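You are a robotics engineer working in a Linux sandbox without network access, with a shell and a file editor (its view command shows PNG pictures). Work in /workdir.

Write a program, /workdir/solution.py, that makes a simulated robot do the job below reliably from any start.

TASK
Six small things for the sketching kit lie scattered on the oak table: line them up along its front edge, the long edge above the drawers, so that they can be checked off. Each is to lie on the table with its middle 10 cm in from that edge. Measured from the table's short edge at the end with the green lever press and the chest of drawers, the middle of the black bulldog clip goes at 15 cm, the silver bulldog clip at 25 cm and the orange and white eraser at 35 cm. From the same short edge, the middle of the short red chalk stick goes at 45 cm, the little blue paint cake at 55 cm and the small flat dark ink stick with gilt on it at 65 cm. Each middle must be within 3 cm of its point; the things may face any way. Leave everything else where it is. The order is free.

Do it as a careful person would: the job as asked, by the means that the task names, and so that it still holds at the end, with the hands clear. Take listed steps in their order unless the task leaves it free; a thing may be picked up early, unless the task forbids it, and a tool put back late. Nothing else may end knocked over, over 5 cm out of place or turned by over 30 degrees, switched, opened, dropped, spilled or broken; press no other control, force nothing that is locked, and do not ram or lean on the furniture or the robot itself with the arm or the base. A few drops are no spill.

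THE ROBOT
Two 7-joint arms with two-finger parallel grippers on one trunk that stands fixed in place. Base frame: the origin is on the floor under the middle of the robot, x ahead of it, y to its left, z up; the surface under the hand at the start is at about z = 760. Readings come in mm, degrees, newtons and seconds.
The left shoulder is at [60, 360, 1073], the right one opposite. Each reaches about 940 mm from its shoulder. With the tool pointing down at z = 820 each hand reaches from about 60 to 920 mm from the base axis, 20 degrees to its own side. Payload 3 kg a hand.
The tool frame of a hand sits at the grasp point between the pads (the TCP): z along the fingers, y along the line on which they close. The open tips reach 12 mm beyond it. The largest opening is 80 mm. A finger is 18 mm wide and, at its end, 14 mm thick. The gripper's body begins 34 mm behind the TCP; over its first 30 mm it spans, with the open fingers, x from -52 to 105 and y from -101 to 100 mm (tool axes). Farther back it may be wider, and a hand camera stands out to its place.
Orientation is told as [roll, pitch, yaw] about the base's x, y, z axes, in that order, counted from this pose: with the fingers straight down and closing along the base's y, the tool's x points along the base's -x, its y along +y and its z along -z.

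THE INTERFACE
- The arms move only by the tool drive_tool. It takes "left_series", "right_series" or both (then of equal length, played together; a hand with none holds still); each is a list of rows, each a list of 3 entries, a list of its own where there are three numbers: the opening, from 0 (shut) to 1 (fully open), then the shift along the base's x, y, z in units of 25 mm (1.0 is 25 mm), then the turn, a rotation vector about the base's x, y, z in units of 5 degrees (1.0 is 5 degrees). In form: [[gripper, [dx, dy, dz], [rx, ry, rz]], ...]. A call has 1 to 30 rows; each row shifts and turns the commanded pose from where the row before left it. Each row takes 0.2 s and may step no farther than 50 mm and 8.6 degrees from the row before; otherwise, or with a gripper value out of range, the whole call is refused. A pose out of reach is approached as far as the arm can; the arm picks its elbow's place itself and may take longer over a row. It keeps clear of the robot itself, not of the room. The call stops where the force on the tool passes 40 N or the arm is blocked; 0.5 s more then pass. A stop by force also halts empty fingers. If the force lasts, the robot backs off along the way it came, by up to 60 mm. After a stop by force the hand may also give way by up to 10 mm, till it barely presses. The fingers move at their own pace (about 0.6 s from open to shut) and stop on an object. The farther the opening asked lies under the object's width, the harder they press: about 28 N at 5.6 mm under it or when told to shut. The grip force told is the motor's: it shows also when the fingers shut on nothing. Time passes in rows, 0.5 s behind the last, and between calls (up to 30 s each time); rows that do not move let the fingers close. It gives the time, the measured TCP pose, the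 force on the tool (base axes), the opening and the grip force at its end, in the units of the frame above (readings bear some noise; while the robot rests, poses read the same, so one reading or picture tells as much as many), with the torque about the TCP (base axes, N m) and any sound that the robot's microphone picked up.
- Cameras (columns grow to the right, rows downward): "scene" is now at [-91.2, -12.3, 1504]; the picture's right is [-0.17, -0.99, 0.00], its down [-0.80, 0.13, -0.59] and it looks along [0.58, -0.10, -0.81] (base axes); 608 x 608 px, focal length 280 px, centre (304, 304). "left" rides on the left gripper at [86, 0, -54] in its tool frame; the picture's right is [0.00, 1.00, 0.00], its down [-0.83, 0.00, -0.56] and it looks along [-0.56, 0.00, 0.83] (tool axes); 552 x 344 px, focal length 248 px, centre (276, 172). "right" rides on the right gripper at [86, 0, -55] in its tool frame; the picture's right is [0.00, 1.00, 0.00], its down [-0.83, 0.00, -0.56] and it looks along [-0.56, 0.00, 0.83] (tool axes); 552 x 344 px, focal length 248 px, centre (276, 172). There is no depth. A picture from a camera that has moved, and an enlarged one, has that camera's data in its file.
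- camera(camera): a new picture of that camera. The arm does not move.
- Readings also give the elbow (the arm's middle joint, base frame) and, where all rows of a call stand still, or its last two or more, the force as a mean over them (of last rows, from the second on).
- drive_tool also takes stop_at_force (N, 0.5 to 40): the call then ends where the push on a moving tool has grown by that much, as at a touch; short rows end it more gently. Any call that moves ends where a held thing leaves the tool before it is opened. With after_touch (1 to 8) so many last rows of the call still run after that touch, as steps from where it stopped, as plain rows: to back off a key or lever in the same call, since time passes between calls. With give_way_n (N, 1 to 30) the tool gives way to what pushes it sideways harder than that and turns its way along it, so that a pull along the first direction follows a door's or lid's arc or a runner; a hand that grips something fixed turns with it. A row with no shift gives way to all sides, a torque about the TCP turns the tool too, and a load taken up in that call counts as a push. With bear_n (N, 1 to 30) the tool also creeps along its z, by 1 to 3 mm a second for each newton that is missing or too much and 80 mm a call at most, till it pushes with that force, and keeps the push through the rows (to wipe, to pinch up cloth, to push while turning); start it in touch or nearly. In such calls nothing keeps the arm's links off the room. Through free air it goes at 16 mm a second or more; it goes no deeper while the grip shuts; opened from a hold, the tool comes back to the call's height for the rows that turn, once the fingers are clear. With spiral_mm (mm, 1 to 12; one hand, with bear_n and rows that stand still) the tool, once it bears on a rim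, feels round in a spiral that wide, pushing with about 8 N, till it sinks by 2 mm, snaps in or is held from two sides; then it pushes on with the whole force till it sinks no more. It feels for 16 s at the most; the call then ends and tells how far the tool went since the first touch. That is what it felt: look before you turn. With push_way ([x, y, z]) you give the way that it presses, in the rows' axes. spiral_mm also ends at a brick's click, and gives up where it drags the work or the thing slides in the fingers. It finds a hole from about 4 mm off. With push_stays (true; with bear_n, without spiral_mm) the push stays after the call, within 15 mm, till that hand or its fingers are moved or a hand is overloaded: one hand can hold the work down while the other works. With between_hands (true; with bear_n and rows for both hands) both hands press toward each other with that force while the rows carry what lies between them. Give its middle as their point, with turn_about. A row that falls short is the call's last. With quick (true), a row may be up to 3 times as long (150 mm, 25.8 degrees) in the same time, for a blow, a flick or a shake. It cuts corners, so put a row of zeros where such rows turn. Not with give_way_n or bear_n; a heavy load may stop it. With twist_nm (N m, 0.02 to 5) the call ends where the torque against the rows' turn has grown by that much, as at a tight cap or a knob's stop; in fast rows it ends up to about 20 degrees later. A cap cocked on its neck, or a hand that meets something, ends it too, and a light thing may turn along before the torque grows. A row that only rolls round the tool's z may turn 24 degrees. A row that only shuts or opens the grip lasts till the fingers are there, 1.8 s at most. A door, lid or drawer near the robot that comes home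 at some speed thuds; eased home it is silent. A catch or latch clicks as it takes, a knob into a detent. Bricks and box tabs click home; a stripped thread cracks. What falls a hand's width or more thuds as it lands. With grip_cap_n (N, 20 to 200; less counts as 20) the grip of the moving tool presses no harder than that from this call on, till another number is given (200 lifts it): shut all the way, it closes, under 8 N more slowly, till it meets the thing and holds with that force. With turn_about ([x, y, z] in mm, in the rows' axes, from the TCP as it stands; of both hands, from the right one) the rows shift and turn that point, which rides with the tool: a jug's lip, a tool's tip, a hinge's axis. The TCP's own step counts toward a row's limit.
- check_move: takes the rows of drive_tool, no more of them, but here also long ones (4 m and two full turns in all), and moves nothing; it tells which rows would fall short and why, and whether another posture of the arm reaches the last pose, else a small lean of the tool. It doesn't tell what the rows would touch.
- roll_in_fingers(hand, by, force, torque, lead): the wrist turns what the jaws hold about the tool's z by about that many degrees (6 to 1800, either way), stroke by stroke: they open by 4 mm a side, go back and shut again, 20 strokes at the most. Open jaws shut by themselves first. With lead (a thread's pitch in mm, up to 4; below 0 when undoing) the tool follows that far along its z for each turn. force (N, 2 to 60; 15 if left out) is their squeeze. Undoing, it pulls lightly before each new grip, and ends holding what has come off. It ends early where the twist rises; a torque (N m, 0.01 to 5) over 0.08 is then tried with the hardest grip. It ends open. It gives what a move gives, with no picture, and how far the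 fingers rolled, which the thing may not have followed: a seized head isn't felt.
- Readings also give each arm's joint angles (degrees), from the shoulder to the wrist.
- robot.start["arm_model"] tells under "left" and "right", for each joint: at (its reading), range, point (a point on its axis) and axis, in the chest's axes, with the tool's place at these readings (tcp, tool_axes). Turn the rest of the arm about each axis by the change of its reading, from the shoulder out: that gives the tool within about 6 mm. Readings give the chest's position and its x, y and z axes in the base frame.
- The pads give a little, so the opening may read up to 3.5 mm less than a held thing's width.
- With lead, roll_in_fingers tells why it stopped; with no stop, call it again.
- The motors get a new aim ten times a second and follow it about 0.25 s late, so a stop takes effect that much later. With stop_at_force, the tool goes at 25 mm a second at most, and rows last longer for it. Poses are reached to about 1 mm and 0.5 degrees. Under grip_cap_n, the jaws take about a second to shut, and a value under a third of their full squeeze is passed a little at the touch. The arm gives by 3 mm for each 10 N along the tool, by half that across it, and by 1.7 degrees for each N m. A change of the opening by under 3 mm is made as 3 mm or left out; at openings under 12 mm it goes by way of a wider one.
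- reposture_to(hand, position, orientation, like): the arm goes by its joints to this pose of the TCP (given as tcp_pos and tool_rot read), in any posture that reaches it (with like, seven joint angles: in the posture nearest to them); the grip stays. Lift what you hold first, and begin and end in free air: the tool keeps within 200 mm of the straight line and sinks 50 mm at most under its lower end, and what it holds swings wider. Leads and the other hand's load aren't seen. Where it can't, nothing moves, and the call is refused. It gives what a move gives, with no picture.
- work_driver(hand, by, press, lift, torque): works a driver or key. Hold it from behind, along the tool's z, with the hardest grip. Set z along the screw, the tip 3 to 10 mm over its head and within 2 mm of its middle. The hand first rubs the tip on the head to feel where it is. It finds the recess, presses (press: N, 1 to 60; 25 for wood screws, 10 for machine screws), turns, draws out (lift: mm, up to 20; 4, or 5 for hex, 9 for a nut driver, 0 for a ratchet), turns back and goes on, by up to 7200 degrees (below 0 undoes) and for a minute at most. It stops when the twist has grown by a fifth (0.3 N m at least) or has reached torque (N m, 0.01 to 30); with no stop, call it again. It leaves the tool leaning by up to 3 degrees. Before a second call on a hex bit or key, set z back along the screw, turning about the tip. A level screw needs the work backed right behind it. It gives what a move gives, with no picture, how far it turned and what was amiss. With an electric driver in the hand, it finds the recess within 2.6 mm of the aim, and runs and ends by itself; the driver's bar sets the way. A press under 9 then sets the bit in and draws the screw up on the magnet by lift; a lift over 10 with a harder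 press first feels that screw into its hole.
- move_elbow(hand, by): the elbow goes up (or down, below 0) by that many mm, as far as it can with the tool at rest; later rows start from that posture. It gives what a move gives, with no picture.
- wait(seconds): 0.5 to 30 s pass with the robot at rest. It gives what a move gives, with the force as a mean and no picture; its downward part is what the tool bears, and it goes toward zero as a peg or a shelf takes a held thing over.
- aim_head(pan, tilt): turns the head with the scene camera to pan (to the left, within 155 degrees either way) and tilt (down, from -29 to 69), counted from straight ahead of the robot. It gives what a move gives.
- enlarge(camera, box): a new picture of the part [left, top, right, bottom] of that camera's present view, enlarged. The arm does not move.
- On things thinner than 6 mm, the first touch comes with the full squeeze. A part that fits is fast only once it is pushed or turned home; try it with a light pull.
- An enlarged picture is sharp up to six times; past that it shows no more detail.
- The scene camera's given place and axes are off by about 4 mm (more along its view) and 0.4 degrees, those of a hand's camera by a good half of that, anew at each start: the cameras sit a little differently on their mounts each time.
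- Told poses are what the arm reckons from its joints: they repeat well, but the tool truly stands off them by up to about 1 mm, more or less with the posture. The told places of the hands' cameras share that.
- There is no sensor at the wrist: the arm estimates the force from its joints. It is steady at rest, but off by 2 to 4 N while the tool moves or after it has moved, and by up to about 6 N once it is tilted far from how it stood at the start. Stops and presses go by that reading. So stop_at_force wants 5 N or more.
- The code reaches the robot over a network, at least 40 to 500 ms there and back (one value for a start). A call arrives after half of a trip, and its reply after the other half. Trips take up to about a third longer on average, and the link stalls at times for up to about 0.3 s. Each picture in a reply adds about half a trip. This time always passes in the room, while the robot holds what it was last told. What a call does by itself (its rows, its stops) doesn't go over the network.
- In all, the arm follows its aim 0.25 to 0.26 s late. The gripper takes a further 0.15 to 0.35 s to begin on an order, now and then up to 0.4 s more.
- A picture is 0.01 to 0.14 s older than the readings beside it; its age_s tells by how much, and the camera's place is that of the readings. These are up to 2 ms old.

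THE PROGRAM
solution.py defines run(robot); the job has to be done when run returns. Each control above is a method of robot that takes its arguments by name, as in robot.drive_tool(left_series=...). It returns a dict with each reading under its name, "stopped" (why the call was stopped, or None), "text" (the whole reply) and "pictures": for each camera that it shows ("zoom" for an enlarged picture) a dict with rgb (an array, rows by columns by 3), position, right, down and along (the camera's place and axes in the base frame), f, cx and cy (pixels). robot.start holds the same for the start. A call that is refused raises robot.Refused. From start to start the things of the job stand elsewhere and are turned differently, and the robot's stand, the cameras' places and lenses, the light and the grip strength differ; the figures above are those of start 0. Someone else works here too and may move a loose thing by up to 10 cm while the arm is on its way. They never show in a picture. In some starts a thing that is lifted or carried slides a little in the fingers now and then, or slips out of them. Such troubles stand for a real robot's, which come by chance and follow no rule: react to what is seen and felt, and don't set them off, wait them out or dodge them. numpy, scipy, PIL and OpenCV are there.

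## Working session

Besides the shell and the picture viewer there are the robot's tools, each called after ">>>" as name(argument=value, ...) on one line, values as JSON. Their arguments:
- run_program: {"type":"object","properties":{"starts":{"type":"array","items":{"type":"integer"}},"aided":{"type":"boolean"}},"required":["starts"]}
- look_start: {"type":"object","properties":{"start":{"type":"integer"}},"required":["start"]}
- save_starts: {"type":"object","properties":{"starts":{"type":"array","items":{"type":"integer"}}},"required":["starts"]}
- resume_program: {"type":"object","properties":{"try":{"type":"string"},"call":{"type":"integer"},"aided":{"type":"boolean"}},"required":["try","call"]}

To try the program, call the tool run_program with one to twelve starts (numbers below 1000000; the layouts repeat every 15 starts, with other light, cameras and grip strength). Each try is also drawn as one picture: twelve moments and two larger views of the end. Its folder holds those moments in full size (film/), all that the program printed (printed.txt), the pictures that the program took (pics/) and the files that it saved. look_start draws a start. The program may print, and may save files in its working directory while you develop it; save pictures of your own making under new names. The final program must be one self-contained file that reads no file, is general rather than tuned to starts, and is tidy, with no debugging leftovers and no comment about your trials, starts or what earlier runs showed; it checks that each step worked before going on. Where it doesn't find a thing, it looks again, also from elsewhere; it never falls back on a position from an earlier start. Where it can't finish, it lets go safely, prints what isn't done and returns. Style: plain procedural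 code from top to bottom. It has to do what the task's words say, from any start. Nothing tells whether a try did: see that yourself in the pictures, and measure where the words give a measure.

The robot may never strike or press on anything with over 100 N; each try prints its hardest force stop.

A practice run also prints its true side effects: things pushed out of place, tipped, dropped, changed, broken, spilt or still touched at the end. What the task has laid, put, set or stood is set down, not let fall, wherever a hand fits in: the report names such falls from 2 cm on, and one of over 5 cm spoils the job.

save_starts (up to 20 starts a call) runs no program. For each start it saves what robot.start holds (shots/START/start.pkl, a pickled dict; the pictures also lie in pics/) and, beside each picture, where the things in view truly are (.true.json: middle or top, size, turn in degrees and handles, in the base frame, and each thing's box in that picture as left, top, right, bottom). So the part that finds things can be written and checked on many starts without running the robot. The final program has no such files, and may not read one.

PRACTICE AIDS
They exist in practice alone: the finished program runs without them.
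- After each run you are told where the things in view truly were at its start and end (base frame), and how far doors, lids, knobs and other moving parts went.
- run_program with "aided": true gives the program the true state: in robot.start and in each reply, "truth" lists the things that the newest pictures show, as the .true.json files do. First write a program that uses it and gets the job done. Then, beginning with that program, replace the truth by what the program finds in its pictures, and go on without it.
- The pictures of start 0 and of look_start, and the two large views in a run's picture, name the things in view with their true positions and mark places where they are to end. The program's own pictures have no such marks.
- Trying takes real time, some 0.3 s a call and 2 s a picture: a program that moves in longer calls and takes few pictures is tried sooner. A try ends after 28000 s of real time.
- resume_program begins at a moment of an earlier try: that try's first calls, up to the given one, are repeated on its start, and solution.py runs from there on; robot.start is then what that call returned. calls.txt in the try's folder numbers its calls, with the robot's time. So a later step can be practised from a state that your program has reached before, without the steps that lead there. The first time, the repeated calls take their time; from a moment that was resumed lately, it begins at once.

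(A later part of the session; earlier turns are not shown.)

```bash
cd /workdir && for s in 15 17; do grep -E "route|carry|drive|slide|way_out|stopped|work_on  " runs/011_start$s/out.txt | sed -e 's/ F \[[^]]*\]//' | cut -c1-210; echo; done
```

```text
  move  right [423.3, -300.6, 760.3] [0.0, 0.0, 0.0] 20 {step=0.75 stop_at_force=5} -> False at [423.2, -301.3, 772.7] op 20.3/0.0 t 39.4 stopped in row 16 (right hand): the force on the tool changed by as much
work_on  black bulldog clip False 
    drive {grip_cap_n=20} -> None at [534.0, -156.4, 774.9] op 31.5/17.0 t 75.4 
    route  black bulldog clip [534.0, -156.4] [506.6, -251.2]  -> [[534.0, -156.0], [521.0, -202.0], [507.0, -251.0]] z8,8,8,8,8,8,8,8,8,8,8,8,8,8,
    carry  right [[534.0, -156.0], [521.0, -202.0], [507.0, -251.0]] z22,22,22,22,22,22,22,22,22,22,22,22,22,22, [0.0, 0.0, -0.0]  -> None at [507.0, -251.2, 781.4] op 31.5/16.9 t 82.2 
work_on  silver bulldog clip False 
    drive {grip_cap_n=20} -> None at [614.5, -353.9, 774.3] op 31.5/17.5 t 111.9 
    route  silver bulldog clip [614.5, -353.9] [507.3, -151.2]  -> [[614.0, -354.0], [577.0, -237.0], [507.0, -151.0]] z8,8,8,8,8,8,8,8,8,8,8,8,8,8,
    carry  right [[614.0, -354.0], [577.0, -237.0], [507.0, -151.0]] z22,22,22,22,22,22,22,22,22,22,22,22,22,22, [0.0, 0.0, -0.0]  -> None at [507.0, -150.7, 781.9] op 31.5/17.8 t 118.6 
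work_on  eraser False 
    drive {grip_cap_n=20} -> None at [561.1, 99.5, 774.0] op 61.4/17.4 t 151.2 
    route  eraser [561.1, 99.5] [500.0, -51.1]  -> [[561.0, 100.0], [501.0, 42.0], [500.0, -51.0]] z15,15,15,8,8,8,8,8,8,8,8,8,8,8,
    carry  left [[561.0, 100.0], [501.0, 42.0], [500.0, -51.0]] z29,29,29,22,22,22,22,22,22,22,22,22,22,22, [0.0, 0.0, -0.0]  -> None at [500.8, -51.6, 782.2] op 61.4/17.5 t 158.0 
work_on  red chalk False 
    drive {grip_cap_n=20} -> None at [595.0, 116.7, 774.3] op 61.2/16.8 t 187.0 
    route  red chalk [595.0, 116.7] [500.7, 48.9]  -> [[595.0, 117.0], [550.0, 84.0], [501.0, 49.0]] z8,8,8,8,8,8,8,8,8,8,8,8,8,8,
    carry  left [[595.0, 117.0], [550.0, 84.0], [501.0, 49.0]] z22,22,22,22,22,22,22,22,22,22,22,22,22,22, [0.0, 0.0, -0.0]  -> None at [499.9, 48.5, 782.2] op 61.2/17.1 t 193.8 
work_on  blue paint cake False 
    drive {grip_cap_n=20} -> None at [617.8, 256.3, 775.2] op 14.7/16.9 t 223.0 
    route  blue paint cake [617.8, 256.3] [501.4, 148.9]  -> [[618.0, 256.0], [562.0, 205.0], [501.0, 149.0]] z8,8,8,8,8,8,8,8,8,8,8,8,8,8,
    carry  left [[618.0, 256.0], [562.0, 205.0], [501.0, 149.0]] z22,22,22,22,22,22,22,22,22,22,22,22,22,22, [0.0, 0.0, -0.0]  -> None at [502.3, 148.1, 782.0] op 14.7/16.8 t 229.8 
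    move  left [502.3, 148.1, 774.2] [-0.0, -0.0, -1.0] 0 {step=2 stop_at_force=6} -> True at [502.3, 147.9, 775.1] op 14.7/16.4 t 231.6 stopped in row 5 (left hand): the force on the tool changed by as much as
work_on  ink stick True 
  way_out  left ink stick  [{hold=[18 0] spin=180 lean=-20 width=11.00 opening=23.00 room=1.00 cost=2.00} {hold=[18 0] spin=180 lean=-20 width=11.00 opening=18.00 room=2.80 cost=4.00} {hold=[18 0] spin=180 lean
  slide  left ink stick {hold=[9.6, 0.0] spin=180 lean=-20 opening=20 shift=[-15.0, 0.0, 0.0] gain=5.30} 
    drive {grip_cap_n=20} -> None at [874.7, 272.7, 799.4] op 0.0/0.1 t 256.2 
    move  left [875.1, 272.5, 777.0] [0.0, -20.0, 0.0] 0 {step=0.75 stop_at_force=5} -> False at [875.0, 272.6, 782.1] op 0.0/0.0 t 261.4 stopped in row 11 (left hand): the force on the tool changed by as much 
    drive {bear_n=5} -> None at [863.8, 272.7, 782.1] op 0.0/0.0 t 263.8 
  /slide -> None
work_on  ink stick True 
    drive {grip_cap_n=20} -> None at [861.1, 272.7, 776.9] op 9.8/23.3 t 286.1 
    route  ink stick [861.1, 272.7] [490.1, 248.9]  -> [[861.0, 273.0], [680.0, 295.0], [490.0, 249.0]] z28,28,28,28,28,28,28,8,8,8,8,8,8,8,
    carry  left [[861.0, 273.0], [680.0, 295.0], [490.0, 249.0]] z44,44,44,44,44,44,44,24,24,24,24,24,24,24, [-0.0, -25.0, -0.0]  -> None at [488.9, 249.4, 784.2] op 9.8/23.0 t 292.8 

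  move  right [424.7, -347.5, 760.3] [0.0, 0.0, 0.0] 20 {step=0.75 stop_at_force=5} -> False at [424.8, -347.3, 772.1] op 20.0/0.1 t 36.0 stopped in row 15 (right hand): the force on the tool changed by as much
work_on  black bulldog clip False 
    drive {grip_cap_n=20} -> None at [513.5, -184.6, 773.9] op 31.4/20.0 t 70.9 
    route  black bulldog clip [513.5, -184.6] [491.7, -297.5]  -> [[514.0, -185.0], [503.0, -239.0], [492.0, -298.0]] z8,8,8,8,8,8,8,8,8,8,8,8,8,8,
    carry  right [[514.0, -185.0], [503.0, -239.0], [492.0, -298.0]] z21,21,21,21,21,21,21,21,21,21,21,21,21,21, [0.0, 0.0, 0.0]  -> None at [492.5, -297.6, 781.6] op 31.4/19.9 t 77.6 
    move  right [492.5, -297.6, 773.6] [0.0, 0.0, -0.0] 0 {step=2 stop_at_force=6} -> True at [492.4, -297.2, 774.1] op 31.4/19.8 t 79.4 stopped in row 5 (right hand): the force on the tool changed by as much a
work_on  red chalk False 
    drive {grip_cap_n=20} -> None at [479.5, 112.0, 774.1] op 61.1/19.9 t 107.8 
    route  red chalk [479.5, 112.0] [499.7, 2.5]  -> [[480.0, 112.0], [489.0, 59.0], [500.0, 2.0]] z8,8,8,8,8,8,8,8,8,8,8,8,8,8,
    carry  left [[480.0, 112.0], [489.0, 59.0], [500.0, 2.0]] z21,21,21,21,21,21,21,21,21,21,21,21,21,21, [0.0, 0.0, 0.0]  -> None at [497.8, 1.3, 781.6] op 61.1/20.3 t 114.5 
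work_on  blue paint cake False 
    drive {grip_cap_n=20} -> None at [552.1, 183.7, 773.6] op 14.9/19.4 t 141.6 
    route  blue paint cake [552.1, 183.7] [499.7, 102.5]  -> [[552.0, 184.0], [527.0, 145.0], [500.0, 102.0]] z8,8,8,8,8,8,8,8,8,8,8,8,8,8,
    carry  left [[552.0, 184.0], [527.0, 145.0], [500.0, 102.0]] z21,21,21,21,21,21,21,21,21,21,21,21,21,21, [0.0, 0.0, 0.0]  -> None at [500.6, 102.8, 781.3] op 14.9/20.5 t 148.2 
work_on  silver bulldog clip False 
    drive {grip_cap_n=20} -> None at [614.6, -274.6, 772.9] op 31.5/20.4 t 178.7 
    route  silver bulldog clip [614.6, -274.6] [507.7, -197.5]  -> [[615.0, -275.0], [563.0, -237.0], [508.0, -198.0]] z8,8,8,8,8,8,8,8,8,8,8,8,8,8,
    carry  right [[615.0, -275.0], [563.0, -237.0], [508.0, -198.0]] z21,21,21,21,21,21,21,21,21,21,21,21,21,21, [0.0, 0.0, 0.0]  -> None at [506.1, -196.8, 781.6] op 31.5/19.6 t 185.4 
work_on  eraser False 
    drive {grip_cap_n=20} -> None at [638.2, 39.6, 774.2] op 21.4/20.2 t 217.3 
    route  eraser [638.2, 39.6] [499.7, -97.5]  -> [[638.0, 40.0], [596.0, -50.0], [500.0, -98.0]] z8,8,8,8,8,8,8,8,8,8,8,8,8,8,
    carry  left [[638.0, 40.0], [596.0, -50.0], [500.0, -98.0]] z21,21,21,21,21,21,21,21,21,21,21,21,21,21, [0.0, 0.0, 0.0]  -> None at [498.5, -97.1, 782.4] op 21.4/20.3 t 224.0 
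work_on  ink stick True 
  way_out  left ink stick  [{hold=[6 0] spin=180 lean=-20 width=11.00 opening=23.00 room=-9.00 cost=0.80} {hold=[6 0] spin=180 lean=-25 width=11.00 opening=23.00 room=-9.00 cost=1.20} {hold=[12 0] spin=180 lean
  slide  left ink stick {hold=[0.0, 8.0] spin=180 lean=-20 opening=20 shift=[-0.0, -25.0, 0.0] gain=16.70} 
    drive {grip_cap_n=20} -> None at [827.1, 243.5, 798.5] op 0.0/16.6 t 250.2 
    move  left [826.7, 244.0, 776.4] [0.0, -20.0, 0.0] 0 {step=0.75 stop_at_force=5} -> False at [826.2, 244.3, 781.6] op 0.0/15.6 t 255.3 stopped in row 11 (left hand): the force on the tool changed by as much
    drive {bear_n=5} -> None at [827.4, 220.2, 781.4] op 0.0/15.6 t 258.3 
  /slide -> None
work_on  ink stick True 
    drive {grip_cap_n=20} -> None at [847.8, 232.4, 776.4] op 9.6/20.0 t 278.3 
    route  ink stick [847.8, 232.4] [517.7, 202.5]  -> [[848.0, 232.0], [689.0, 218.0], [518.0, 202.0]] z28,28,28,28,28,28,28,28,8,8,8,8,8,8,
    carry  left [[848.0, 232.0], [689.0, 218.0], [518.0, 202.0]] z43,43,43,43,43,43,43,43,23,23,23,23,23,23, [0.0, -20.0, 0.0]  -> None at [518.2, 202.9, 783.7] op 9.6/19.8 t 285.0 
```

View /workdir/runs/011_start17/film.png

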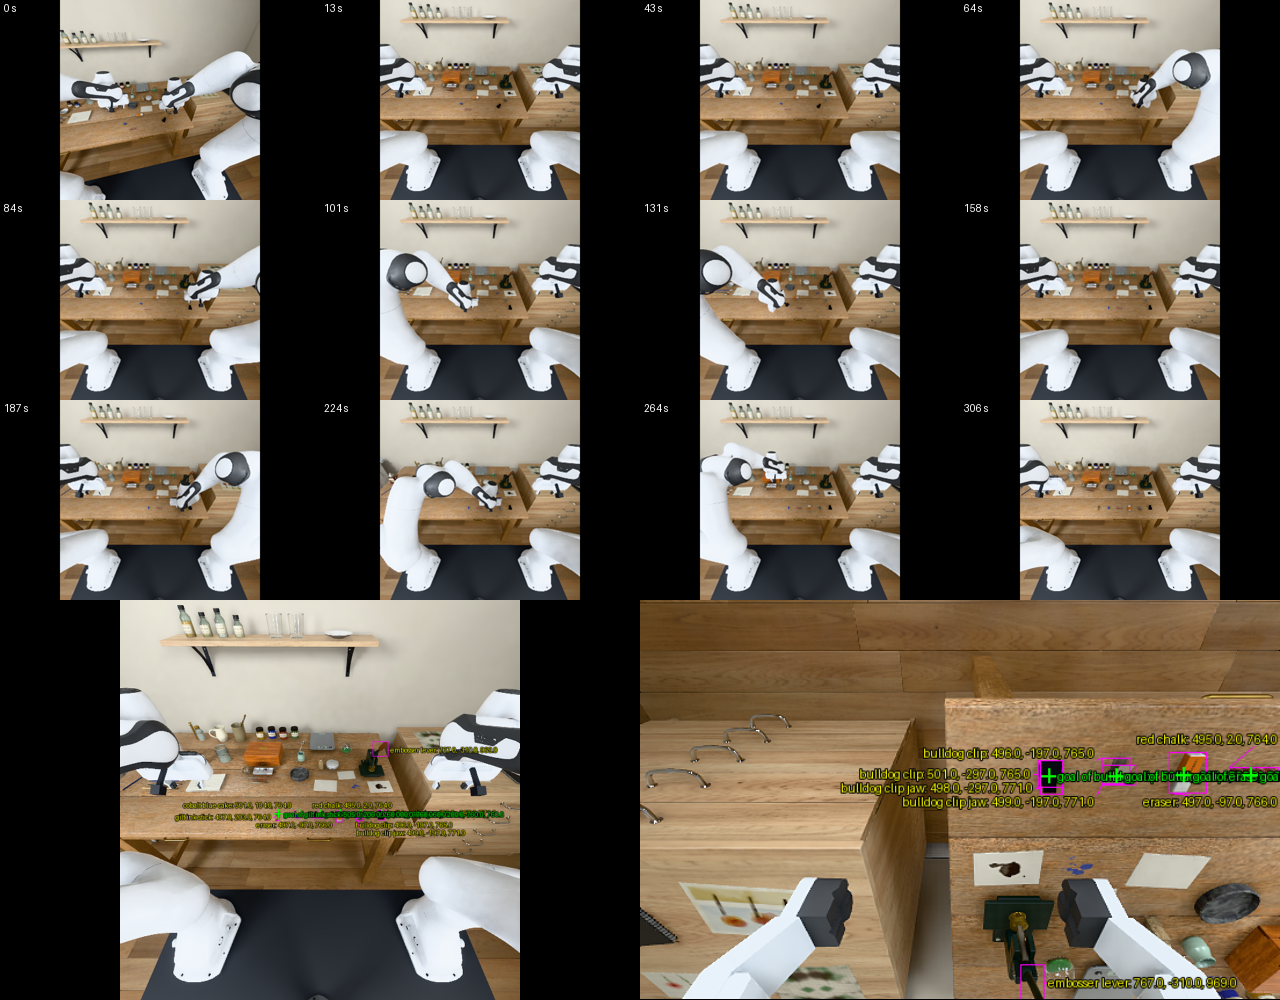

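>>> run_program(starts=[18,19,20,21,22,23,24,25,26,27,28,29])

```text
start 18: the program ran to its end; ended at 280 s after 148 calls; force stops 0; side effects: none; picture: runs/012_start18/film.png
truly, at the start (base frame, mm): bulldog clip middle [520.0, -114.0, 765.0], turned -125.0 degrees; oak table front strip top [475.0, 350.0, 760.0], turned -90.0 degrees; bulldog clip middle [539.0, -343.0, 765.0], turned -27.0 degrees; eraser middle [599.0, 44.0, 766.0], turned -90.0 degrees; red chalk middle [571.0, -45.0, 764.0], turned -90.0 degrees; cobalt blue cake middle [562.0, 103.0, 764.0], turned 57.0 degrees; gilt ink stick middle [768.0, 225.0, 764.0], turned -90.0 degrees; bulldog clip jaw middle [522.0, -111.0, 771.0], turned to -0.0 degrees (shut 0.0, open 32.0); bulldog clip jaw middle [536.0, -342.0, 771.0], turned to -0.0 degrees (shut 0.0, open 32.0); blotted card middle [658.0, -340.0, 761.0], turned -87.0 degrees; slate inkstone middle [750.0, 115.0, 770.0], turned -90.0 degrees; trial card middle [665.0, -35.0, 761.0], turned -94.0 degrees; brown pencil stub middle [696.0, 333.0, 762.0], turned -92.0 degrees; quill pen middle [684.0, 339.0, 763.0], turned -91.0 degrees; right ribbon tab middle [778.0, 266.0, 763.0], turned to -1.0 degrees (shut 0.0, open 50.0); fine red brush middle [709.0, 339.0, 761.0], turned -91.0 degrees
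truly, at the end (base frame, mm): bulldog clip middle [452.0, -298.0, 765.0], turned -180.0 degrees; oak table front strip top [475.0, 350.0, 760.0], turned -90.0 degrees; bulldog clip middle [450.0, -199.0, 765.0], turned 0.0 degrees; eraser middle [450.0, -99.0, 766.0], turned 0.0 degrees; red chalk middle [452.0, 1.0, 764.0], turned -90.0 degrees; cobalt blue cake middle [450.0, 101.0, 764.0], turned 0.0 degrees; gilt ink stick middle [452.0, 203.0, 764.0], turned -90.0 degrees; bulldog clip jaw middle [455.0, -298.0, 771.0], turned to -0.0 degrees (shut 0.0, open 32.0); embosser lever middle [717.0, -310.0, 969.0], turned to -0.0 degrees (shut 0.0, open 50.0); bulldog clip jaw middle [447.0, -199.0, 771.0], turned to -0.0 degrees (shut 0.0, open 32.0); blotted card middle [658.0, -340.0, 761.0], turned -87.0 degrees; quill pen middle [684.0, 339.0, 763.0], turned -91.0 degrees
truly, parts that move: bulldog clip jaw turns from 0 (shut) to 32 (open) degrees: -0 at the start, -0 to -0 on the way, -0 at the end; bulldog clip jaw turns from 0 (shut) to 32 (open) degrees: -0 at the start, -0 to -0 on the way, -0 at the end; right ribbon tab turns from 0 (shut) to 50 (open) degrees: -1 at the start, -1 to -1 on the way, -1 at the end; embossing die slides from 0 (shut) to 12 (open) mm: 0 at the start, 0 to 0 on the way, 0 at the end; supply drawer slides from 0 (shut) to 320 (open) mm: 0 at the start, 0 to 0 on the way, 0 at the end; bulldog clip jaw turns from 0 (shut) to 32 (open) degrees: -0 at the start, -0 to -0 on the way, -0 at the end; embosser lever turns from 0 (shut) to 50 (open) degrees: -0 at the start, -0 to -0 on the way, -0 at the end; bulldog clip jaw turns from 0 (shut) to 32 (open) degrees: -0 at the start, -0 to -0 on the way, -0 at the end
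z 760.1 corner [352.8, -448.9] 0.20 {left=-0.57 right=0.57} tries [1, 1, 1, 1, 1, 1] slides [0, 0, 0, 0, 0, 0] blocked [0, 0, 0, 0, 0, 0]
All six things are lined up.

start 19: the program ran to its end; ended at 323 s after 167 calls; force stops 0; side effects: none; picture: runs/012_start19/film.png
truly, at the start (base frame, mm): bulldog clip middle [508.0, -211.0, 765.0], turned 15.0 degrees; oak table front strip top [475.0, 350.0, 760.0], turned -90.0 degrees; bulldog clip middle [559.0, -350.0, 765.0], turned 147.0 degrees; eraser middle [597.0, 77.0, 766.0], turned -90.0 degrees; red chalk middle [536.0, 27.0, 764.0], turned -90.0 degrees; gilt ink stick middle [815.0, 223.0, 764.0], turned -90.0 degrees; embosser lever middle [717.0, -310.0, 969.0], turned to -0.0 degrees (shut 0.0, open 50.0); bulldog clip jaw middle [505.0, -211.0, 771.0], turned to -0.0 degrees (shut 0.0, open 32.0); bulldog clip jaw middle [562.0, -352.0, 771.0], turned to -0.0 degrees (shut 0.0, open 32.0); blotted card middle [658.0, -340.0, 761.0], turned -87.0 degrees; embossing die middle [782.0, -310.0, 817.0], slid to 0.0 (shut 0.0, open 12.0); small presentation card middle [755.0, -160.0, 761.0], turned -84.0 degrees; slate inkstone middle [750.0, 115.0, 770.0], turned -90.0 degrees; trial card middle [665.0, -35.0, 761.0], turned -94.0 degrees; right ribbon tab middle [778.0, 266.0, 763.0], turned to -1.0 degrees (shut 0.0, open 50.0); brown pencil stub middle [696.0, 333.0, 762.0], turned -92.0 degrees
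truly, at the end (base frame, mm): bulldog clip middle [447.0, -299.0, 765.0], turned 0.0 degrees; oak table front strip top [475.0, 350.0, 760.0], turned -90.0 degrees; bulldog clip middle [449.0, -199.0, 765.0], turned -179.0 degrees; eraser middle [446.0, -98.0, 766.0], turned 0.0 degrees; red chalk middle [449.0, 2.0, 764.0], turned -88.0 degrees; cobalt blue cake middle [448.0, 104.0, 764.0], turned 0.0 degrees; gilt ink stick middle [447.0, 203.0, 764.0], turned -90.0 degrees; bulldog clip jaw middle [444.0, -299.0, 771.0], turned to -0.0 degrees (shut 0.0, open 32.0); embosser lever middle [717.0, -310.0, 969.0], turned to -0.0 degrees (shut 0.0, open 50.0); bulldog clip jaw middle [452.0, -199.0, 771.0], turned to -0.0 degrees (shut 0.0, open 32.0); blotted card middle [658.0, -340.0, 761.0], turned -87.0 degrees; quill pen middle [684.0, 339.0, 763.0], turned -91.0 degrees
truly, parts that move: embosser lever turns from 0 (shut) to 50 (open) degrees: -0 at the start, -0 to -0 on the way, -0 at the end; bulldog clip jaw turns from 0 (shut) to 32 (open) degrees: -0 at the start, -0 to -0 on the way, -0 at the end; bulldog clip jaw turns from 0 (shut) to 32 (open) degrees: -0 at the start, -0 to -0 on the way, -0 at the end; embossing die slides from 0 (shut) to 12 (open) mm: 0 at the start, 0 to 0 on the way, 0 at the end; right ribbon tab turns from 0 (shut) to 50 (open) degrees: -1 at the start, -1 to -1 on the way, -1 at the end; supply drawer slides from 0 (shut) to 320 (open) mm: 0 at the start, 0 to 0 on the way, 0 at the end; bulldog clip jaw turns from 0 (shut) to 32 (open) degrees: -0 at the start, -0 to -0 on the way, -0 at the end; bulldog clip jaw turns from 0 (shut) to 32 (open) degrees: -0 at the start, -0 to -0 on the way, -0 at the end
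z 760.0 corner [350.0, -447.7] 0.00 {left=-2.27 right=-0.57} tries [2, 1, 1, 1, 1, 1] slides [0, 0, 0, 0, 0, 0] blocked [0, 0, 0, 0, 0, 0]
All six things are lined up.

start 20: the program ran to its end; ended at 314 s after 169 calls; force stops 0; side effects: none; picture: runs/012_start20/film.png
truly, at the start (base frame, mm): bulldog clip middle [483.0, -186.0, 765.0], turned -25.0 degrees; oak table front strip top [475.0, 350.0, 760.0], turned -90.0 degrees; bulldog clip middle [496.0, -405.0, 765.0], turned 24.0 degrees; eraser middle [511.0, 36.0, 766.0], turned -90.0 degrees; red chalk middle [537.0, -123.0, 764.0], turned -90.0 degrees; gilt ink stick middle [810.0, 207.0, 764.0], turned -90.0 degrees; embosser lever middle [717.0, -310.0, 969.0], turned to -0.0 degrees (shut 0.0, open 50.0); bulldog clip jaw middle [480.0, -185.0, 771.0], turned to -0.0 degrees (shut 0.0, open 32.0); quill pen middle [684.0, 339.0, 763.0], turned -91.0 degrees; brown pencil stub middle [696.0, 333.0, 762.0], turned -92.0 degrees; slate inkstone middle [750.0, 115.0, 770.0], turned -90.0 degrees; fine red brush middle [709.0, 339.0, 761.0], turned -91.0 degrees; right ribbon tab middle [778.0, 266.0, 763.0], turned to -1.0 degrees (shut 0.0, open 50.0); dip pen middle [725.0, 328.0, 764.0], turned -90.0 degrees; gamboge lump middle [786.0, 320.0, 776.0], turned -90.0 degrees; slant palette middle [776.0, 333.0, 772.0], turned -90.0 degrees
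truly, at the end (base frame, mm): bulldog clip middle [449.0, -297.0, 765.0], turned 0.0 degrees; oak table front strip top [475.0, 350.0, 760.0], turned -90.0 degrees; bulldog clip middle [450.0, -198.0, 765.0], turned 0.0 degrees; eraser middle [450.0, -97.0, 766.0], turned -180.0 degrees; red chalk middle [453.0, 2.0, 764.0], turned -89.0 degrees; cobalt blue cake middle [453.0, 103.0, 764.0], turned 0.0 degrees; gilt ink stick middle [454.0, 202.0, 764.0], turned -90.0 degrees; bulldog clip jaw middle [446.0, -297.0, 771.0], turned to -0.0 degrees (shut 0.0, open 32.0); embosser lever middle [717.0, -310.0, 969.0], turned to -0.0 degrees (shut 0.0, open 50.0); bulldog clip jaw middle [447.0, -198.0, 771.0], turned to -0.0 degrees (shut 0.0, open 32.0); blotted card middle [658.0, -340.0, 761.0], turned -87.0 degrees; quill pen middle [684.0, 339.0, 763.0], turned -91.0 degrees
truly, parts that move: embosser lever turns from 0 (shut) to 50 (open) degrees: -0 at the start, -0 to -0 on the way, -0 at the end; bulldog clip jaw turns from 0 (shut) to 32 (open) degrees: -0 at the start, -0 to -0 on the way, -0 at the end; right ribbon tab turns from 0 (shut) to 50 (open) degrees: -1 at the start, -1 to -1 on the way, -1 at the end; bulldog clip jaw turns from 0 (shut) to 32 (open) degrees: -0 at the start, -0 to -0 on the way, -0 at the end; bulldog clip jaw turns from 0 (shut) to 32 (open) degrees: -0 at the start, -0 to -0 on the way, -0 at the end; embossing die slides from 0 (shut) to 12 (open) mm: 0 at the start, 0 to 0 on the way, 0 at the end; supply drawer slides from 0 (shut) to 320 (open) mm: 0 at the start, 0 to 0 on the way, 0 at the end; bulldog clip jaw turns from 0 (shut) to 32 (open) degrees: -0 at the start, -0 to -0 on the way, -0 at the end
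z 760.0 corner [350.2, -447.5] 0.00 {left=-0.56 right=0.19} tries [2, 1, 1, 1, 1, 1] slides [0, 0, 0, 0, 0, 0] blocked [0, 0, 0, 0, 0, 0]
All six things are lined up.

start 21: the program ran to its end; ended at 313 s after 165 calls; force stops 0; side effects: none; picture: runs/012_start21/film.png
truly, at the start (base frame, mm): bulldog clip middle [624.0, -266.0, 765.0], turned -133.0 degrees; oak table front strip top [525.0, 350.0, 760.0], turned -90.0 degrees; bulldog clip middle [552.0, -385.0, 765.0], turned 34.0 degrees; eraser middle [625.0, 70.0, 766.0], turned -90.0 degrees; red chalk middle [568.0, 62.0, 764.0], turned -90.0 degrees; cobalt blue cake middle [615.0, 124.0, 764.0], turned -171.0 degrees; gilt ink stick middle [838.0, 248.0, 764.0], turned -90.0 degrees; embosser lever middle [767.0, -310.0, 969.0], turned to -0.0 degrees (shut 0.0, open 50.0); bulldog clip jaw middle [626.0, -264.0, 771.0], turned to -0.0 degrees (shut 0.0, open 32.0); bulldog clip jaw middle [549.0, -387.0, 771.0], turned to -0.0 degrees (shut 0.0, open 32.0); blotted card middle [708.0, -340.0, 761.0], turned -87.0 degrees; embossing die middle [832.0, -310.0, 817.0], slid to 0.0 (shut 0.0, open 12.0); small presentation card middle [805.0, -160.0, 761.0], turned -84.0 degrees; slate inkstone middle [800.0, 115.0, 770.0], turned -90.0 degrees; trial card middle [715.0, -35.0, 761.0], turned -94.0 degrees; quill pen middle [734.0, 339.0, 763.0], turned -91.0 degrees
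truly, at the end (base frame, mm): bulldog clip middle [497.0, -299.0, 765.0], turned 180.0 degrees; oak table front strip top [525.0, 350.0, 760.0], turned -90.0 degrees; bulldog clip middle [500.0, -199.0, 765.0], turned -1.0 degrees; eraser middle [499.0, -100.0, 766.0], turned -1.0 degrees; red chalk middle [503.0, -1.0, 764.0], turned -90.0 degrees; cobalt blue cake middle [504.0, 101.0, 764.0], turned 179.0 degrees; gilt ink stick middle [506.0, 201.0, 764.0], turned -91.0 degrees; bulldog clip jaw middle [500.0, -299.0, 771.0], turned to -0.0 degrees (shut 0.0, open 32.0); bulldog clip jaw middle [497.0, -199.0, 771.0], turned to -0.0 degrees (shut 0.0, open 32.0); embosser lever middle [767.0, -310.0, 969.0], turned to -0.0 degrees (shut 0.0, open 50.0)
truly, parts that move: embosser lever turns from 0 (shut) to 50 (open) degrees: -0 at the start, -0 to -0 on the way, -0 at the end; bulldog clip jaw turns from 0 (shut) to 32 (open) degrees: -0 at the start, -0 to -0 on the way, -0 at the end; bulldog clip jaw turns from 0 (shut) to 32 (open) degrees: -0 at the start, -0 to -0 on the way, -0 at the end; embossing die slides from 0 (shut) to 12 (open) mm: 0 at the start, 0 to 0 on the way, 0 at the end; supply drawer slides from 0 (shut) to 320 (open) mm: 0 at the start, 0 to 0 on the way, 0 at the end; bulldog clip jaw turns from 0 (shut) to 32 (open) degrees: -0 at the start, -0 to -0 on the way, -0 at the end; right ribbon tab turns from 0 (shut) to 50 (open) degrees: -1 at the start, -1 to -1 on the way, -1 at the end; bulldog clip jaw turns from 0 (shut) to 32 (open) degrees: -0 at the start, -0 to -0 on the way, -0 at the end
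z 760.0 corner [398.1, -448.1] -0.60 {left=1.53 right=2.09} tries [1, 1, 1, 1, 1, 2] slides [0, 0, 0, 0, 0, 1] blocked [0, 0, 0, 0, 0, 0]
All six things are lined up.

start 22: the program ran to its end; ended at 352 s after 170 calls; force stops 0; side effects: none; picture: runs/012_start22/film.png
truly, at the start (base frame, mm): bulldog clip middle [606.0, -191.0, 765.0], turned 151.0 degrees; oak table front strip top [525.0, 350.0, 760.0], turned -90.0 degrees; bulldog clip middle [633.0, -376.0, 765.0], turned 17.0 degrees; eraser middle [627.0, 108.0, 766.0], turned -90.0 degrees; red chalk middle [591.0, 51.0, 764.0], turned -90.0 degrees; cobalt blue cake middle [629.0, 172.0, 764.0], turned -90.0 degrees; gilt ink stick middle [828.0, 241.0, 764.0], turned -90.0 degrees; embosser lever middle [767.0, -310.0, 969.0], turned to -0.0 degrees (shut 0.0, open 50.0); bulldog clip jaw middle [609.0, -193.0, 771.0], turned to -0.0 degrees (shut 0.0, open 32.0); bulldog clip jaw middle [630.0, -376.0, 771.0], turned to -0.0 degrees (shut 0.0, open 32.0); blotted card middle [708.0, -340.0, 761.0], turned -87.0 degrees; embossing die middle [832.0, -310.0, 817.0], slid to 0.0 (shut 0.0, open 12.0); small presentation card middle [805.0, -160.0, 761.0], turned -84.0 degrees; trial card middle [715.0, -35.0, 761.0], turned -94.0 degrees; quill pen middle [734.0, 339.0, 763.0], turned -91.0 degrees; brown pencil stub middle [746.0, 333.0, 762.0], turned -92.0 degrees
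truly, at the end (base frame, mm): bulldog clip middle [497.0, -303.0, 765.0], turned 180.0 degrees; oak table front strip top [525.0, 350.0, 760.0], turned -90.0 degrees; bulldog clip middle [499.0, -201.0, 765.0], turned 0.0 degrees; eraser middle [491.0, -102.0, 766.0], turned 1.0 degrees; red chalk middle [494.0, -1.0, 764.0], turned -90.0 degrees; cobalt blue cake middle [493.0, 100.0, 764.0], turned 0.0 degrees; gilt ink stick middle [496.0, 197.0, 764.0], turned -90.0 degrees; bulldog clip jaw middle [500.0, -303.0, 771.0], turned to -0.0 degrees (shut 0.0, open 32.0); bulldog clip jaw middle [496.0, -201.0, 771.0], turned to -0.0 degrees (shut 0.0, open 32.0); embosser lever middle [767.0, -310.0, 969.0], turned to -0.0 degrees (shut 0.0, open 50.0)
truly, parts that move: embosser lever turns from 0 (shut) to 50 (open) degrees: -0 at the start, -0 to -0 on the way, -0 at the end; bulldog clip jaw turns from 0 (shut) to 32 (open) degrees: -0 at the start, -0 to -0 on the way, -0 at the end; bulldog clip jaw turns from 0 (shut) to 32 (open) degrees: -0 at the start, -0 to -0 on the way, -0 at the end; embossing die slides from 0 (shut) to 12 (open) mm: 0 at the start, 0 to 0 on the way, 0 at the end; supply drawer slides from 0 (shut) to 320 (open) mm: 0 at the start, 0 to 0 on the way, 0 at the end; bulldog clip jaw turns from 0 (shut) to 32 (open) degrees: -0 at the start, -0 to -0 on the way, -0 at the end; bulldog clip jaw turns from 0 (shut) to 32 (open) degrees: -0 at the start, -0 to -0 on the way, -0 at the end; bulldog clip jaw turns from 0 (shut) to 32 (open) degrees: -0 at the start, -0 to -0 on the way, -0 at the end
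z 760.0 corner [398.8, -452.2] 0.00 {left=-0.94 right=0.19} tries [1, 1, 1, 2, 1, 1] slides [0, 0, 0, 0, 0, 0] blocked [0, 0, 0, 0, 0, 0]
All six things are lined up.

start 23: the program ran to its end; ended at 270 s after 148 calls; force stops 0; side effects: none; picture: runs/012_start23/film.png
truly, at the start (base frame, mm): bulldog clip middle [481.0, -192.0, 765.0], turned 169.0 degrees; oak table front strip top [475.0, 350.0, 760.0], turned -90.0 degrees; bulldog clip middle [532.0, -380.0, 765.0], turned 3.0 degrees; eraser middle [541.0, 31.0, 766.0], turned -90.0 degrees; red chalk middle [594.0, -141.0, 764.0], turned -90.0 degrees; cobalt blue cake middle [543.0, 146.0, 764.0], turned -77.0 degrees; gilt ink stick middle [820.0, 210.0, 764.0], turned -90.0 degrees; embosser lever middle [717.0, -310.0, 969.0], turned to -0.0 degrees (shut 0.0, open 50.0); bulldog clip jaw middle [484.0, -192.0, 771.0], turned to -0.0 degrees (shut 0.0, open 32.0); bulldog clip jaw middle [529.0, -380.0, 771.0], turned to -0.0 degrees (shut 0.0, open 32.0); blotted card middle [658.0, -340.0, 761.0], turned -87.0 degrees; embossing die middle [782.0, -310.0, 817.0], slid to 0.0 (shut 0.0, open 12.0); slate inkstone middle [750.0, 115.0, 770.0], turned -90.0 degrees; trial card middle [665.0, -35.0, 761.0], turned -94.0 degrees; small presentation card middle [755.0, -160.0, 761.0], turned -84.0 degrees; soapstone seal middle [820.0, -10.0, 794.0], turned -82.0 degrees
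truly, at the end (base frame, mm): bulldog clip middle [448.0, -299.0, 765.0], turned 180.0 degrees; oak table front strip top [475.0, 350.0, 760.0], turned -90.0 degrees; bulldog clip middle [449.0, -199.0, 765.0], turned 1.0 degrees; eraser middle [449.0, -99.0, 766.0], turned -180.0 degrees; red chalk middle [449.0, 2.0, 764.0], turned -89.0 degrees; cobalt blue cake middle [447.0, 100.0, 764.0], turned 1.0 degrees; gilt ink stick middle [449.0, 203.0, 764.0], turned -90.0 degrees; bulldog clip jaw middle [451.0, -299.0, 771.0], turned to -0.0 degrees (shut 0.0, open 32.0); embosser lever middle [717.0, -310.0, 969.0], turned to -0.0 degrees (shut 0.0, open 50.0); bulldog clip jaw middle [446.0, -199.0, 771.0], turned to -0.0 degrees (shut 0.0, open 32.0); blotted card middle [658.0, -340.0, 761.0], turned -87.0 degrees; quill pen middle [684.0, 339.0, 763.0], turned -91.0 degrees
truly, parts that move: embosser lever turns from 0 (shut) to 50 (open) degrees: -0 at the start, -0 to -0 on the way, -0 at the end; bulldog clip jaw turns from 0 (shut) to 32 (open) degrees: -0 at the start, -0 to -0 on the way, -0 at the end; bulldog clip jaw turns from 0 (shut) to 32 (open) degrees: -0 at the start, -0 to -0 on the way, -0 at the end; embossing die slides from 0 (shut) to 12 (open) mm: 0 at the start, 0 to 0 on the way, 0 at the end; supply drawer slides from 0 (shut) to 320 (open) mm: 0 at the start, 0 to 0 on the way, 0 at the end; bulldog clip jaw turns from 0 (shut) to 32 (open) degrees: -0 at the start, -0 to -0 on the way, -0 at the end; bulldog clip jaw turns from 0 (shut) to 32 (open) degrees: -0 at the start, -0 to -0 on the way, -0 at the end; bulldog clip jaw turns from 0 (shut) to 32 (open) degrees: -0 at the start, -0 to -0 on the way, -0 at the end
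z 760.1 corner [349.8, -448.5] 0.00 {left=1.51 right=2.45} tries [1, 1, 1, 1, 1, 1] slides [0, 0, 0, 0, 0, 0] blocked [0, 0, 0, 0, 0, 0]
All six things are lined up.

start 24: the program ran to its end; ended at 325 s after 148 calls; force stops 0; side effects: none; picture: runs/012_start24/film.png
truly, at the start (base frame, mm): oak table front strip top [425.0, 300.0, 760.0], turned -90.0 degrees; bulldog clip middle [476.0, -452.0, 765.0], turned 54.0 degrees; eraser middle [482.0, 16.0, 766.0], turned -90.0 degrees; red chalk middle [340.0, -6.0, 764.0], turned -90.0 degrees; gilt ink stick middle [644.0, 158.0, 764.0], turned -90.0 degrees; embosser lever middle [667.0, -360.0, 969.0], turned to -0.0 degrees (shut 0.0, open 50.0); right ribbon tab middle [728.0, 216.0, 763.0], turned to -1.0 degrees (shut 0.0, open 50.0); bulldog clip jaw middle [474.0, -455.0, 771.0], turned to -0.0 degrees (shut 0.0, open 32.0); slate inkstone middle [700.0, 65.0, 770.0], turned -90.0 degrees; blotted card middle [608.0, -390.0, 761.0], turned -87.0 degrees; brown pencil stub middle [646.0, 283.0, 762.0], turned -92.0 degrees; gamboge lump middle [736.0, 270.0, 776.0], turned -90.0 degrees; fine red brush middle [659.0, 289.0, 761.0], turned -91.0 degrees; quill pen middle [634.0, 289.0, 763.0], turned -91.0 degrees; dip pen middle [675.0, 278.0, 764.0], turned -90.0 degrees; slant palette middle [726.0, 283.0, 772.0], turned -90.0 degrees
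truly, at the end (base frame, mm): bulldog clip middle [398.0, -351.0, 765.0], turned -1.0 degrees; oak table front strip top [425.0, 300.0, 760.0], turned -90.0 degrees; bulldog clip middle [399.0, -251.0, 765.0], turned 0.0 degrees; eraser middle [401.0, -150.0, 766.0], turned 180.0 degrees; red chalk middle [400.0, -51.0, 764.0], turned -89.0 degrees; cobalt blue cake middle [401.0, 49.0, 764.0], turned -1.0 degrees; gilt ink stick middle [401.0, 149.0, 764.0], turned -90.0 degrees; embosser lever middle [667.0, -360.0, 969.0], turned to -0.0 degrees (shut 0.0, open 50.0); bulldog clip jaw middle [396.0, -351.0, 771.0], turned to -0.0 degrees (shut 0.0, open 32.0); bulldog clip jaw middle [396.0, -251.0, 771.0], turned to -0.0 degrees (shut 0.0, open 32.0); blotted card middle [608.0, -390.0, 761.0], turned -87.0 degrees; quill pen middle [634.0, 289.0, 763.0], turned -91.0 degrees; watercolour block middle [632.0, 585.0, 765.0], turned -87.0 degrees; brown pencil stub middle [646.0, 283.0, 762.0], turned -92.0 degrees; embossing die middle [732.0, -360.0, 817.0], slid to 0.0 (shut 0.0, open 12.0); fine red brush middle [659.0, 289.0, 761.0], turned -91.0 degrees
truly, parts that move: embosser lever turns from 0 (shut) to 50 (open) degrees: -0 at the start, -0 to -0 on the way, -0 at the end; right ribbon tab turns from 0 (shut) to 50 (open) degrees: -1 at the start, -1 to -1 on the way, -1 at the end; bulldog clip jaw turns from 0 (shut) to 32 (open) degrees: -0 at the start, -0 to -0 on the way, -0 at the end; bulldog clip jaw turns from 0 (shut) to 32 (open) degrees: -0 at the start, -0 to -0 on the way, -0 at the end; embossing die slides from 0 (shut) to 12 (open) mm: 0 at the start, 0 to 0 on the way, 0 at the end; bulldog clip jaw turns from 0 (shut) to 32 (open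) degrees: -0 at the start, -0 to -0 on the way, -0 at the end; supply drawer slides from 0 (shut) to 320 (open) mm: 0 at the start, 0 to 0 on the way, 0 at the end; bulldog clip jaw turns from 0 (shut) to 32 (open) degrees: -0 at the start, -0 to -0 on the way, -0 at the end
z 760.3 corner [296.8, -500.8] 0.00 {left=0.19 right=-1.13} tries [1, 1, 1, 1, 1, 1] slides [0, 0, 0, 0, 0, 0] blocked [0, 0, 0, 0, 0, 0]
All six things are lined up.

start 25: the program ran to its end; ended at 308 s after 148 calls; force stops 0; side effects: none; picture: runs/012_start25/film.png
truly, at the start (base frame, mm): bulldog clip middle [469.0, -147.0, 765.0], turned -145.0 degrees; oak table front strip top [425.0, 400.0, 760.0], turned -90.0 degrees; bulldog clip middle [495.0, -215.0, 765.0], turned -155.0 degrees; eraser middle [479.0, 216.0, 766.0], turned -90.0 degrees; red chalk middle [446.0, 132.0, 764.0], turned -90.0 degrees; cobalt blue cake middle [536.0, 202.0, 764.0], turned -112.0 degrees; gilt ink stick middle [614.0, 283.0, 764.0], turned -90.0 degrees; embosser lever middle [667.0, -260.0, 969.0], turned to -0.0 degrees (shut 0.0, open 50.0); bulldog clip jaw middle [498.0, -214.0, 771.0], turned to -0.0 degrees (shut 0.0, open 32.0); bulldog clip jaw middle [472.0, -146.0, 771.0], turned to -0.0 degrees (shut 0.0, open 32.0); embossing die middle [732.0, -260.0, 817.0], slid to 0.0 (shut 0.0, open 12.0); blotted card middle [608.0, -290.0, 761.0], turned -87.0 degrees; small presentation card middle [705.0, -110.0, 761.0], turned -84.0 degrees; trial card middle [615.0, 15.0, 761.0], turned -94.0 degrees; slate inkstone middle [700.0, 165.0, 770.0], turned -90.0 degrees; quill pen middle [634.0, 389.0, 763.0], turned -91.0 degrees
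truly, at the end (base frame, mm): bulldog clip middle [399.0, -249.0, 765.0], turned 179.0 degrees; oak table front strip top [425.0, 400.0, 760.0], turned -90.0 degrees; bulldog clip middle [396.0, -151.0, 765.0], turned -179.0 degrees; eraser middle [400.0, -51.0, 766.0], turned 0.0 degrees; red chalk middle [400.0, 49.0, 764.0], turned -89.0 degrees; cobalt blue cake middle [400.0, 148.0, 764.0], turned -180.0 degrees; gilt ink stick middle [401.0, 250.0, 764.0], turned -90.0 degrees; embosser lever middle [667.0, -260.0, 969.0], turned to -0.0 degrees (shut 0.0, open 50.0); bulldog clip jaw middle [402.0, -249.0, 771.0], turned to -0.0 degrees (shut 0.0, open 32.0); quill pen middle [634.0, 389.0, 763.0], turned -91.0 degrees; blotted card middle [608.0, -290.0, 761.0], turned -87.0 degrees; bulldog clip jaw middle [399.0, -151.0, 771.0], turned to -0.0 degrees (shut 0.0, open 32.0); brown pencil stub middle [646.0, 383.0, 762.0], turned -92.0 degrees; fine red brush middle [659.0, 389.0, 761.0], turned -91.0 degrees; dip pen middle [675.0, 378.0, 764.0], turned -90.0 degrees
truly, parts that move: embosser lever turns from 0 (shut) to 50 (open) degrees: -0 at the start, -0 to -0 on the way, -0 at the end; bulldog clip jaw turns from 0 (shut) to 32 (open) degrees: -0 at the start, -0 to -0 on the way, -0 at the end; bulldog clip jaw turns from 0 (shut) to 32 (open) degrees: -0 at the start, -0 to -0 on the way, -0 at the end; embossing die slides from 0 (shut) to 12 (open) mm: 0 at the start, 0 to 0 on the way, 0 at the end; supply drawer slides from 0 (shut) to 320 (open) mm: 0 at the start, 0 to 0 on the way, 0 at the end; bulldog clip jaw turns from 0 (shut) to 32 (open) degrees: -0 at the start, -0 to -0 on the way, -0 at the end; right ribbon tab turns from 0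 (shut) to 50 (open) degrees: -1 at the start, -1 to -1 on the way, -1 at the end; bulldog clip jaw turns from 0 (shut) to 32 (open) degrees: -0 at the start, -0 to -0 on the way, -0 at the end
z 760.2 corner [299.5, -400.7] 0.00 {left=-2.43 right=3.78} tries [1, 1, 1, 1, 1, 1] slides [0, 0, 0, 0, 0, 0] blocked [0, 0, 0, 0, 0, 0]
All six things are lined up.

start 26: the program ran to its end; ended at 320 s after 148 calls; force stops 0; side effects: none; picture: runs/012_start26/film.png
truly, at the start (base frame, mm): bulldog clip middle [504.0, -125.0, 765.0], turned -155.0 degrees; oak table front strip top [425.0, 350.0, 760.0], turned -90.0 degrees; bulldog clip middle [512.0, -233.0, 765.0], turned 87.0 degrees; eraser middle [519.0, 164.0, 766.0], turned -90.0 degrees; red chalk middle [429.0, 85.0, 764.0], turned -90.0 degrees; cobalt blue cake middle [450.0, 195.0, 764.0], turned 89.0 degrees; gilt ink stick middle [609.0, 246.0, 764.0], turned -90.0 degrees; embosser lever middle [667.0, -310.0, 969.0], turned to -0.0 degrees (shut 0.0, open 50.0); bulldog clip jaw middle [512.0, -236.0, 771.0], turned to -0.0 degrees (shut 0.0, open 32.0); bulldog clip jaw middle [507.0, -124.0, 771.0], turned to -0.0 degrees (shut 0.0, open 32.0); embossing die middle [732.0, -310.0, 817.0], slid to 0.0 (shut 0.0, open 12.0); blotted card middle [608.0, -340.0, 761.0], turned -87.0 degrees; small presentation card middle [705.0, -160.0, 761.0], turned -84.0 degrees; quill pen middle [634.0, 339.0, 763.0], turned -91.0 degrees; brown pencil stub middle [646.0, 333.0, 762.0], turned -92.0 degrees; trial card middle [615.0, -35.0, 761.0], turned -94.0 degrees
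truly, at the end (base frame, mm): bulldog clip middle [400.0, -300.0, 765.0], turned -180.0 degrees; oak table front strip top [425.0, 350.0, 760.0], turned -90.0 degrees; bulldog clip middle [395.0, -200.0, 765.0], turned 1.0 degrees; eraser middle [397.0, -102.0, 766.0], turned 0.0 degrees; red chalk middle [396.0, -1.0, 764.0], turned -89.0 degrees; cobalt blue cake middle [396.0, 100.0, 764.0], turned -179.0 degrees; gilt ink stick middle [393.0, 201.0, 764.0], turned -90.0 degrees; embosser lever middle [667.0, -310.0, 969.0], turned to -0.0 degrees (shut 0.0, open 50.0); bulldog clip jaw middle [403.0, -300.0, 771.0], turned to -0.0 degrees (shut 0.0, open 32.0); bulldog clip jaw middle [392.0, -201.0, 771.0], turned to -0.0 degrees (shut 0.0, open 32.0); blotted card middle [608.0, -340.0, 761.0], turned -87.0 degrees; quill pen middle [634.0, 339.0, 763.0], turned -91.0 degrees; brown pencil stub middle [646.0, 333.0, 762.0], turned -92.0 degrees; fine red brush middle [659.0, 339.0, 761.0], turned -91.0 degrees; dip pen middle [675.0, 328.0, 764.0], turned -90.0 degrees
truly, parts that move: embosser lever turns from 0 (shut) to 50 (open) degrees: -0 at the start, -0 to -0 on the way, -0 at the end; bulldog clip jaw turns from 0 (shut) to 32 (open) degrees: -0 at the start, -0 to -0 on the way, -0 at the end; bulldog clip jaw turns from 0 (shut) to 32 (open) degrees: -0 at the start, -0 to -0 on the way, -0 at the end; embossing die slides from 0 (shut) to 12 (open) mm: 0 at the start, 0 to 0 on the way, 0 at the end; bulldog clip jaw turns from 0 (shut) to 32 (open) degrees: -0 at the start, -0 to -0 on the way, -0 at the end; supply drawer slides from 0 (shut) to 320 (open) mm: 0 at the start, 0 to 0 on the way, 0 at the end; bulldog clip jaw turns from 0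 (shut) to 32 (open) degrees: -0 at the start, -0 to -0 on the way, -0 at the end; bulldog clip jaw turns from 0 (shut) to 32 (open) degrees: -0 at the start, -0 to -0 on the way, -0 at the end
z 760.0 corner [301.4, -451.6] 0.40 {left=-1.31 right=0.75} tries [1, 1, 1, 1, 1, 1] slides [0, 0, 0, 0, 0, 0] blocked [0, 0, 0, 0, 0, 0]
All six things are lined up.

start 27: the program ran to its end; ended at 317 s after 169 calls; force stops 0; side effects: none; picture: runs/012_start27/film.png
truly, at the start (base frame, mm): bulldog clip middle [523.0, -140.0, 765.0], turned -86.0 degrees; oak table front strip top [425.0, 350.0, 760.0], turned -90.0 degrees; bulldog clip middle [477.0, -211.0, 765.0], turned -157.0 degrees; eraser middle [540.0, 27.0, 766.0], turned -90.0 degrees; red chalk middle [462.0, 88.0, 764.0], turned -90.0 degrees; cobalt blue cake middle [464.0, 207.0, 764.0], turned -174.0 degrees; gilt ink stick middle [735.0, 239.0, 764.0], turned -90.0 degrees; embosser lever middle [667.0, -310.0, 969.0], turned to -0.0 degrees (shut 0.0, open 50.0); bulldog clip jaw middle [480.0, -210.0, 771.0], turned to -0.0 degrees (shut 0.0, open 32.0); quill pen middle [634.0, 339.0, 763.0], turned -91.0 degrees; bulldog clip jaw middle [523.0, -137.0, 771.0], turned to -0.0 degrees (shut 0.0, open 32.0); brown pencil stub middle [646.0, 333.0, 762.0], turned -92.0 degrees; fine red brush middle [659.0, 339.0, 761.0], turned -91.0 degrees; dip pen middle [675.0, 328.0, 764.0], turned -90.0 degrees; slant palette middle [726.0, 333.0, 772.0], turned -90.0 degrees; gamboge lump middle [736.0, 320.0, 776.0], turned -90.0 degrees
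truly, at the end (base frame, mm): bulldog clip middle [398.0, -298.0, 765.0], turned 180.0 degrees; oak table front strip top [425.0, 350.0, 760.0], turned -90.0 degrees; bulldog clip middle [400.0, -198.0, 765.0], turned 180.0 degrees; eraser middle [401.0, -99.0, 766.0], turned -180.0 degrees; red chalk middle [400.0, 2.0, 764.0], turned -90.0 degrees; cobalt blue cake middle [399.0, 102.0, 764.0], turned -180.0 degrees; gilt ink stick middle [398.0, 201.0, 764.0], turned -90.0 degrees; embosser lever middle [667.0, -310.0, 969.0], turned to -0.0 degrees (shut 0.0, open 50.0); bulldog clip jaw middle [401.0, -298.0, 771.0], turned to -0.0 degrees (shut 0.0, open 32.0); bulldog clip jaw middle [403.0, -198.0, 771.0], turned to -0.0 degrees (shut 0.0, open 32.0); blotted card middle [608.0, -340.0, 761.0], turned -87.0 degrees; quill pen middle [634.0, 339.0, 763.0], turned -91.0 degrees; brown pencil stub middle [646.0, 333.0, 762.0], turned -92.0 degrees; fine red brush middle [659.0, 339.0, 761.0], turned -91.0 degrees; dip pen middle [675.0, 328.0, 764.0], turned -90.0 degrees
truly, parts that move: embosser lever turns from 0 (shut) to 50 (open) degrees: -0 at the start, -0 to -0 on the way, -0 at the end; bulldog clip jaw turns from 0 (shut) to 32 (open) degrees: -0 at the start, -0 to -0 on the way, -0 at the end; bulldog clip jaw turns from 0 (shut) to 32 (open) degrees: -0 at the start, -0 to -0 on the way, -0 at the end; embossing die slides from 0 (shut) to 12 (open) mm: 0 at the start, 0 to 0 on the way, 0 at the end; supply drawer slides from 0 (shut) to 320 (open) mm: 0 at the start, 0 to 0 on the way, 0 at the end; bulldog clip jaw turns from 0 (shut) to 32 (open) degrees: -0 at the start, -0 to -0 on the way, -0 at the end; bulldog clip jaw turns from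 0 (shut) to 32 (open) degrees: -0 at the start, -0 to -0 on the way, -0 at the end; bulldog clip jaw turns from 0 (shut) to 32 (open) degrees: 0.6 at the start, 0.6 to 0.6 on the way, 0.6 at the end
z 759.9 corner [301.0, -448.3] 0.00 {left=-1.68 right=-1.51} tries [2, 1, 1, 1, 1, 1] slides [0, 0, 0, 0, 0, 0] blocked [0, 0, 0, 0, 0, 0]
All six things are lined up.

start 28: the program ran to its end; ended at 396 s after 212 calls; force stops 0; side effects: none; picture: runs/012_start28/film.png
truly, at the start (base frame, mm): bulldog clip middle [552.0, -89.0, 765.0], turned -41.0 degrees; oak table front strip top [475.0, 350.0, 760.0], turned -90.0 degrees; bulldog clip middle [546.0, -299.0, 765.0], turned -70.0 degrees; eraser middle [589.0, 19.0, 766.0], turned -90.0 degrees; red chalk middle [465.0, 151.0, 764.0], turned -90.0 degrees; cobalt blue cake middle [516.0, 221.0, 764.0], turned -41.0 degrees; gilt ink stick middle [800.0, 238.0, 764.0], turned -90.0 degrees; embosser lever middle [717.0, -310.0, 969.0], turned to -0.0 degrees (shut 0.0, open 50.0); bulldog clip jaw middle [545.0, -296.0, 771.0], turned to -0.0 degrees (shut 0.0, open 32.0); quill pen middle [684.0, 339.0, 763.0], turned -91.0 degrees; brown pencil stub middle [696.0, 333.0, 762.0], turned -92.0 degrees; fine red brush middle [709.0, 339.0, 761.0], turned -91.0 degrees; dip pen middle [725.0, 328.0, 764.0], turned -90.0 degrees; bulldog clip jaw middle [549.0, -87.0, 771.0], turned to -0.0 degrees (shut 0.0, open 32.0); slant palette middle [776.0, 333.0, 772.0], turned -90.0 degrees; gamboge lump middle [786.0, 320.0, 776.0], turned -90.0 degrees
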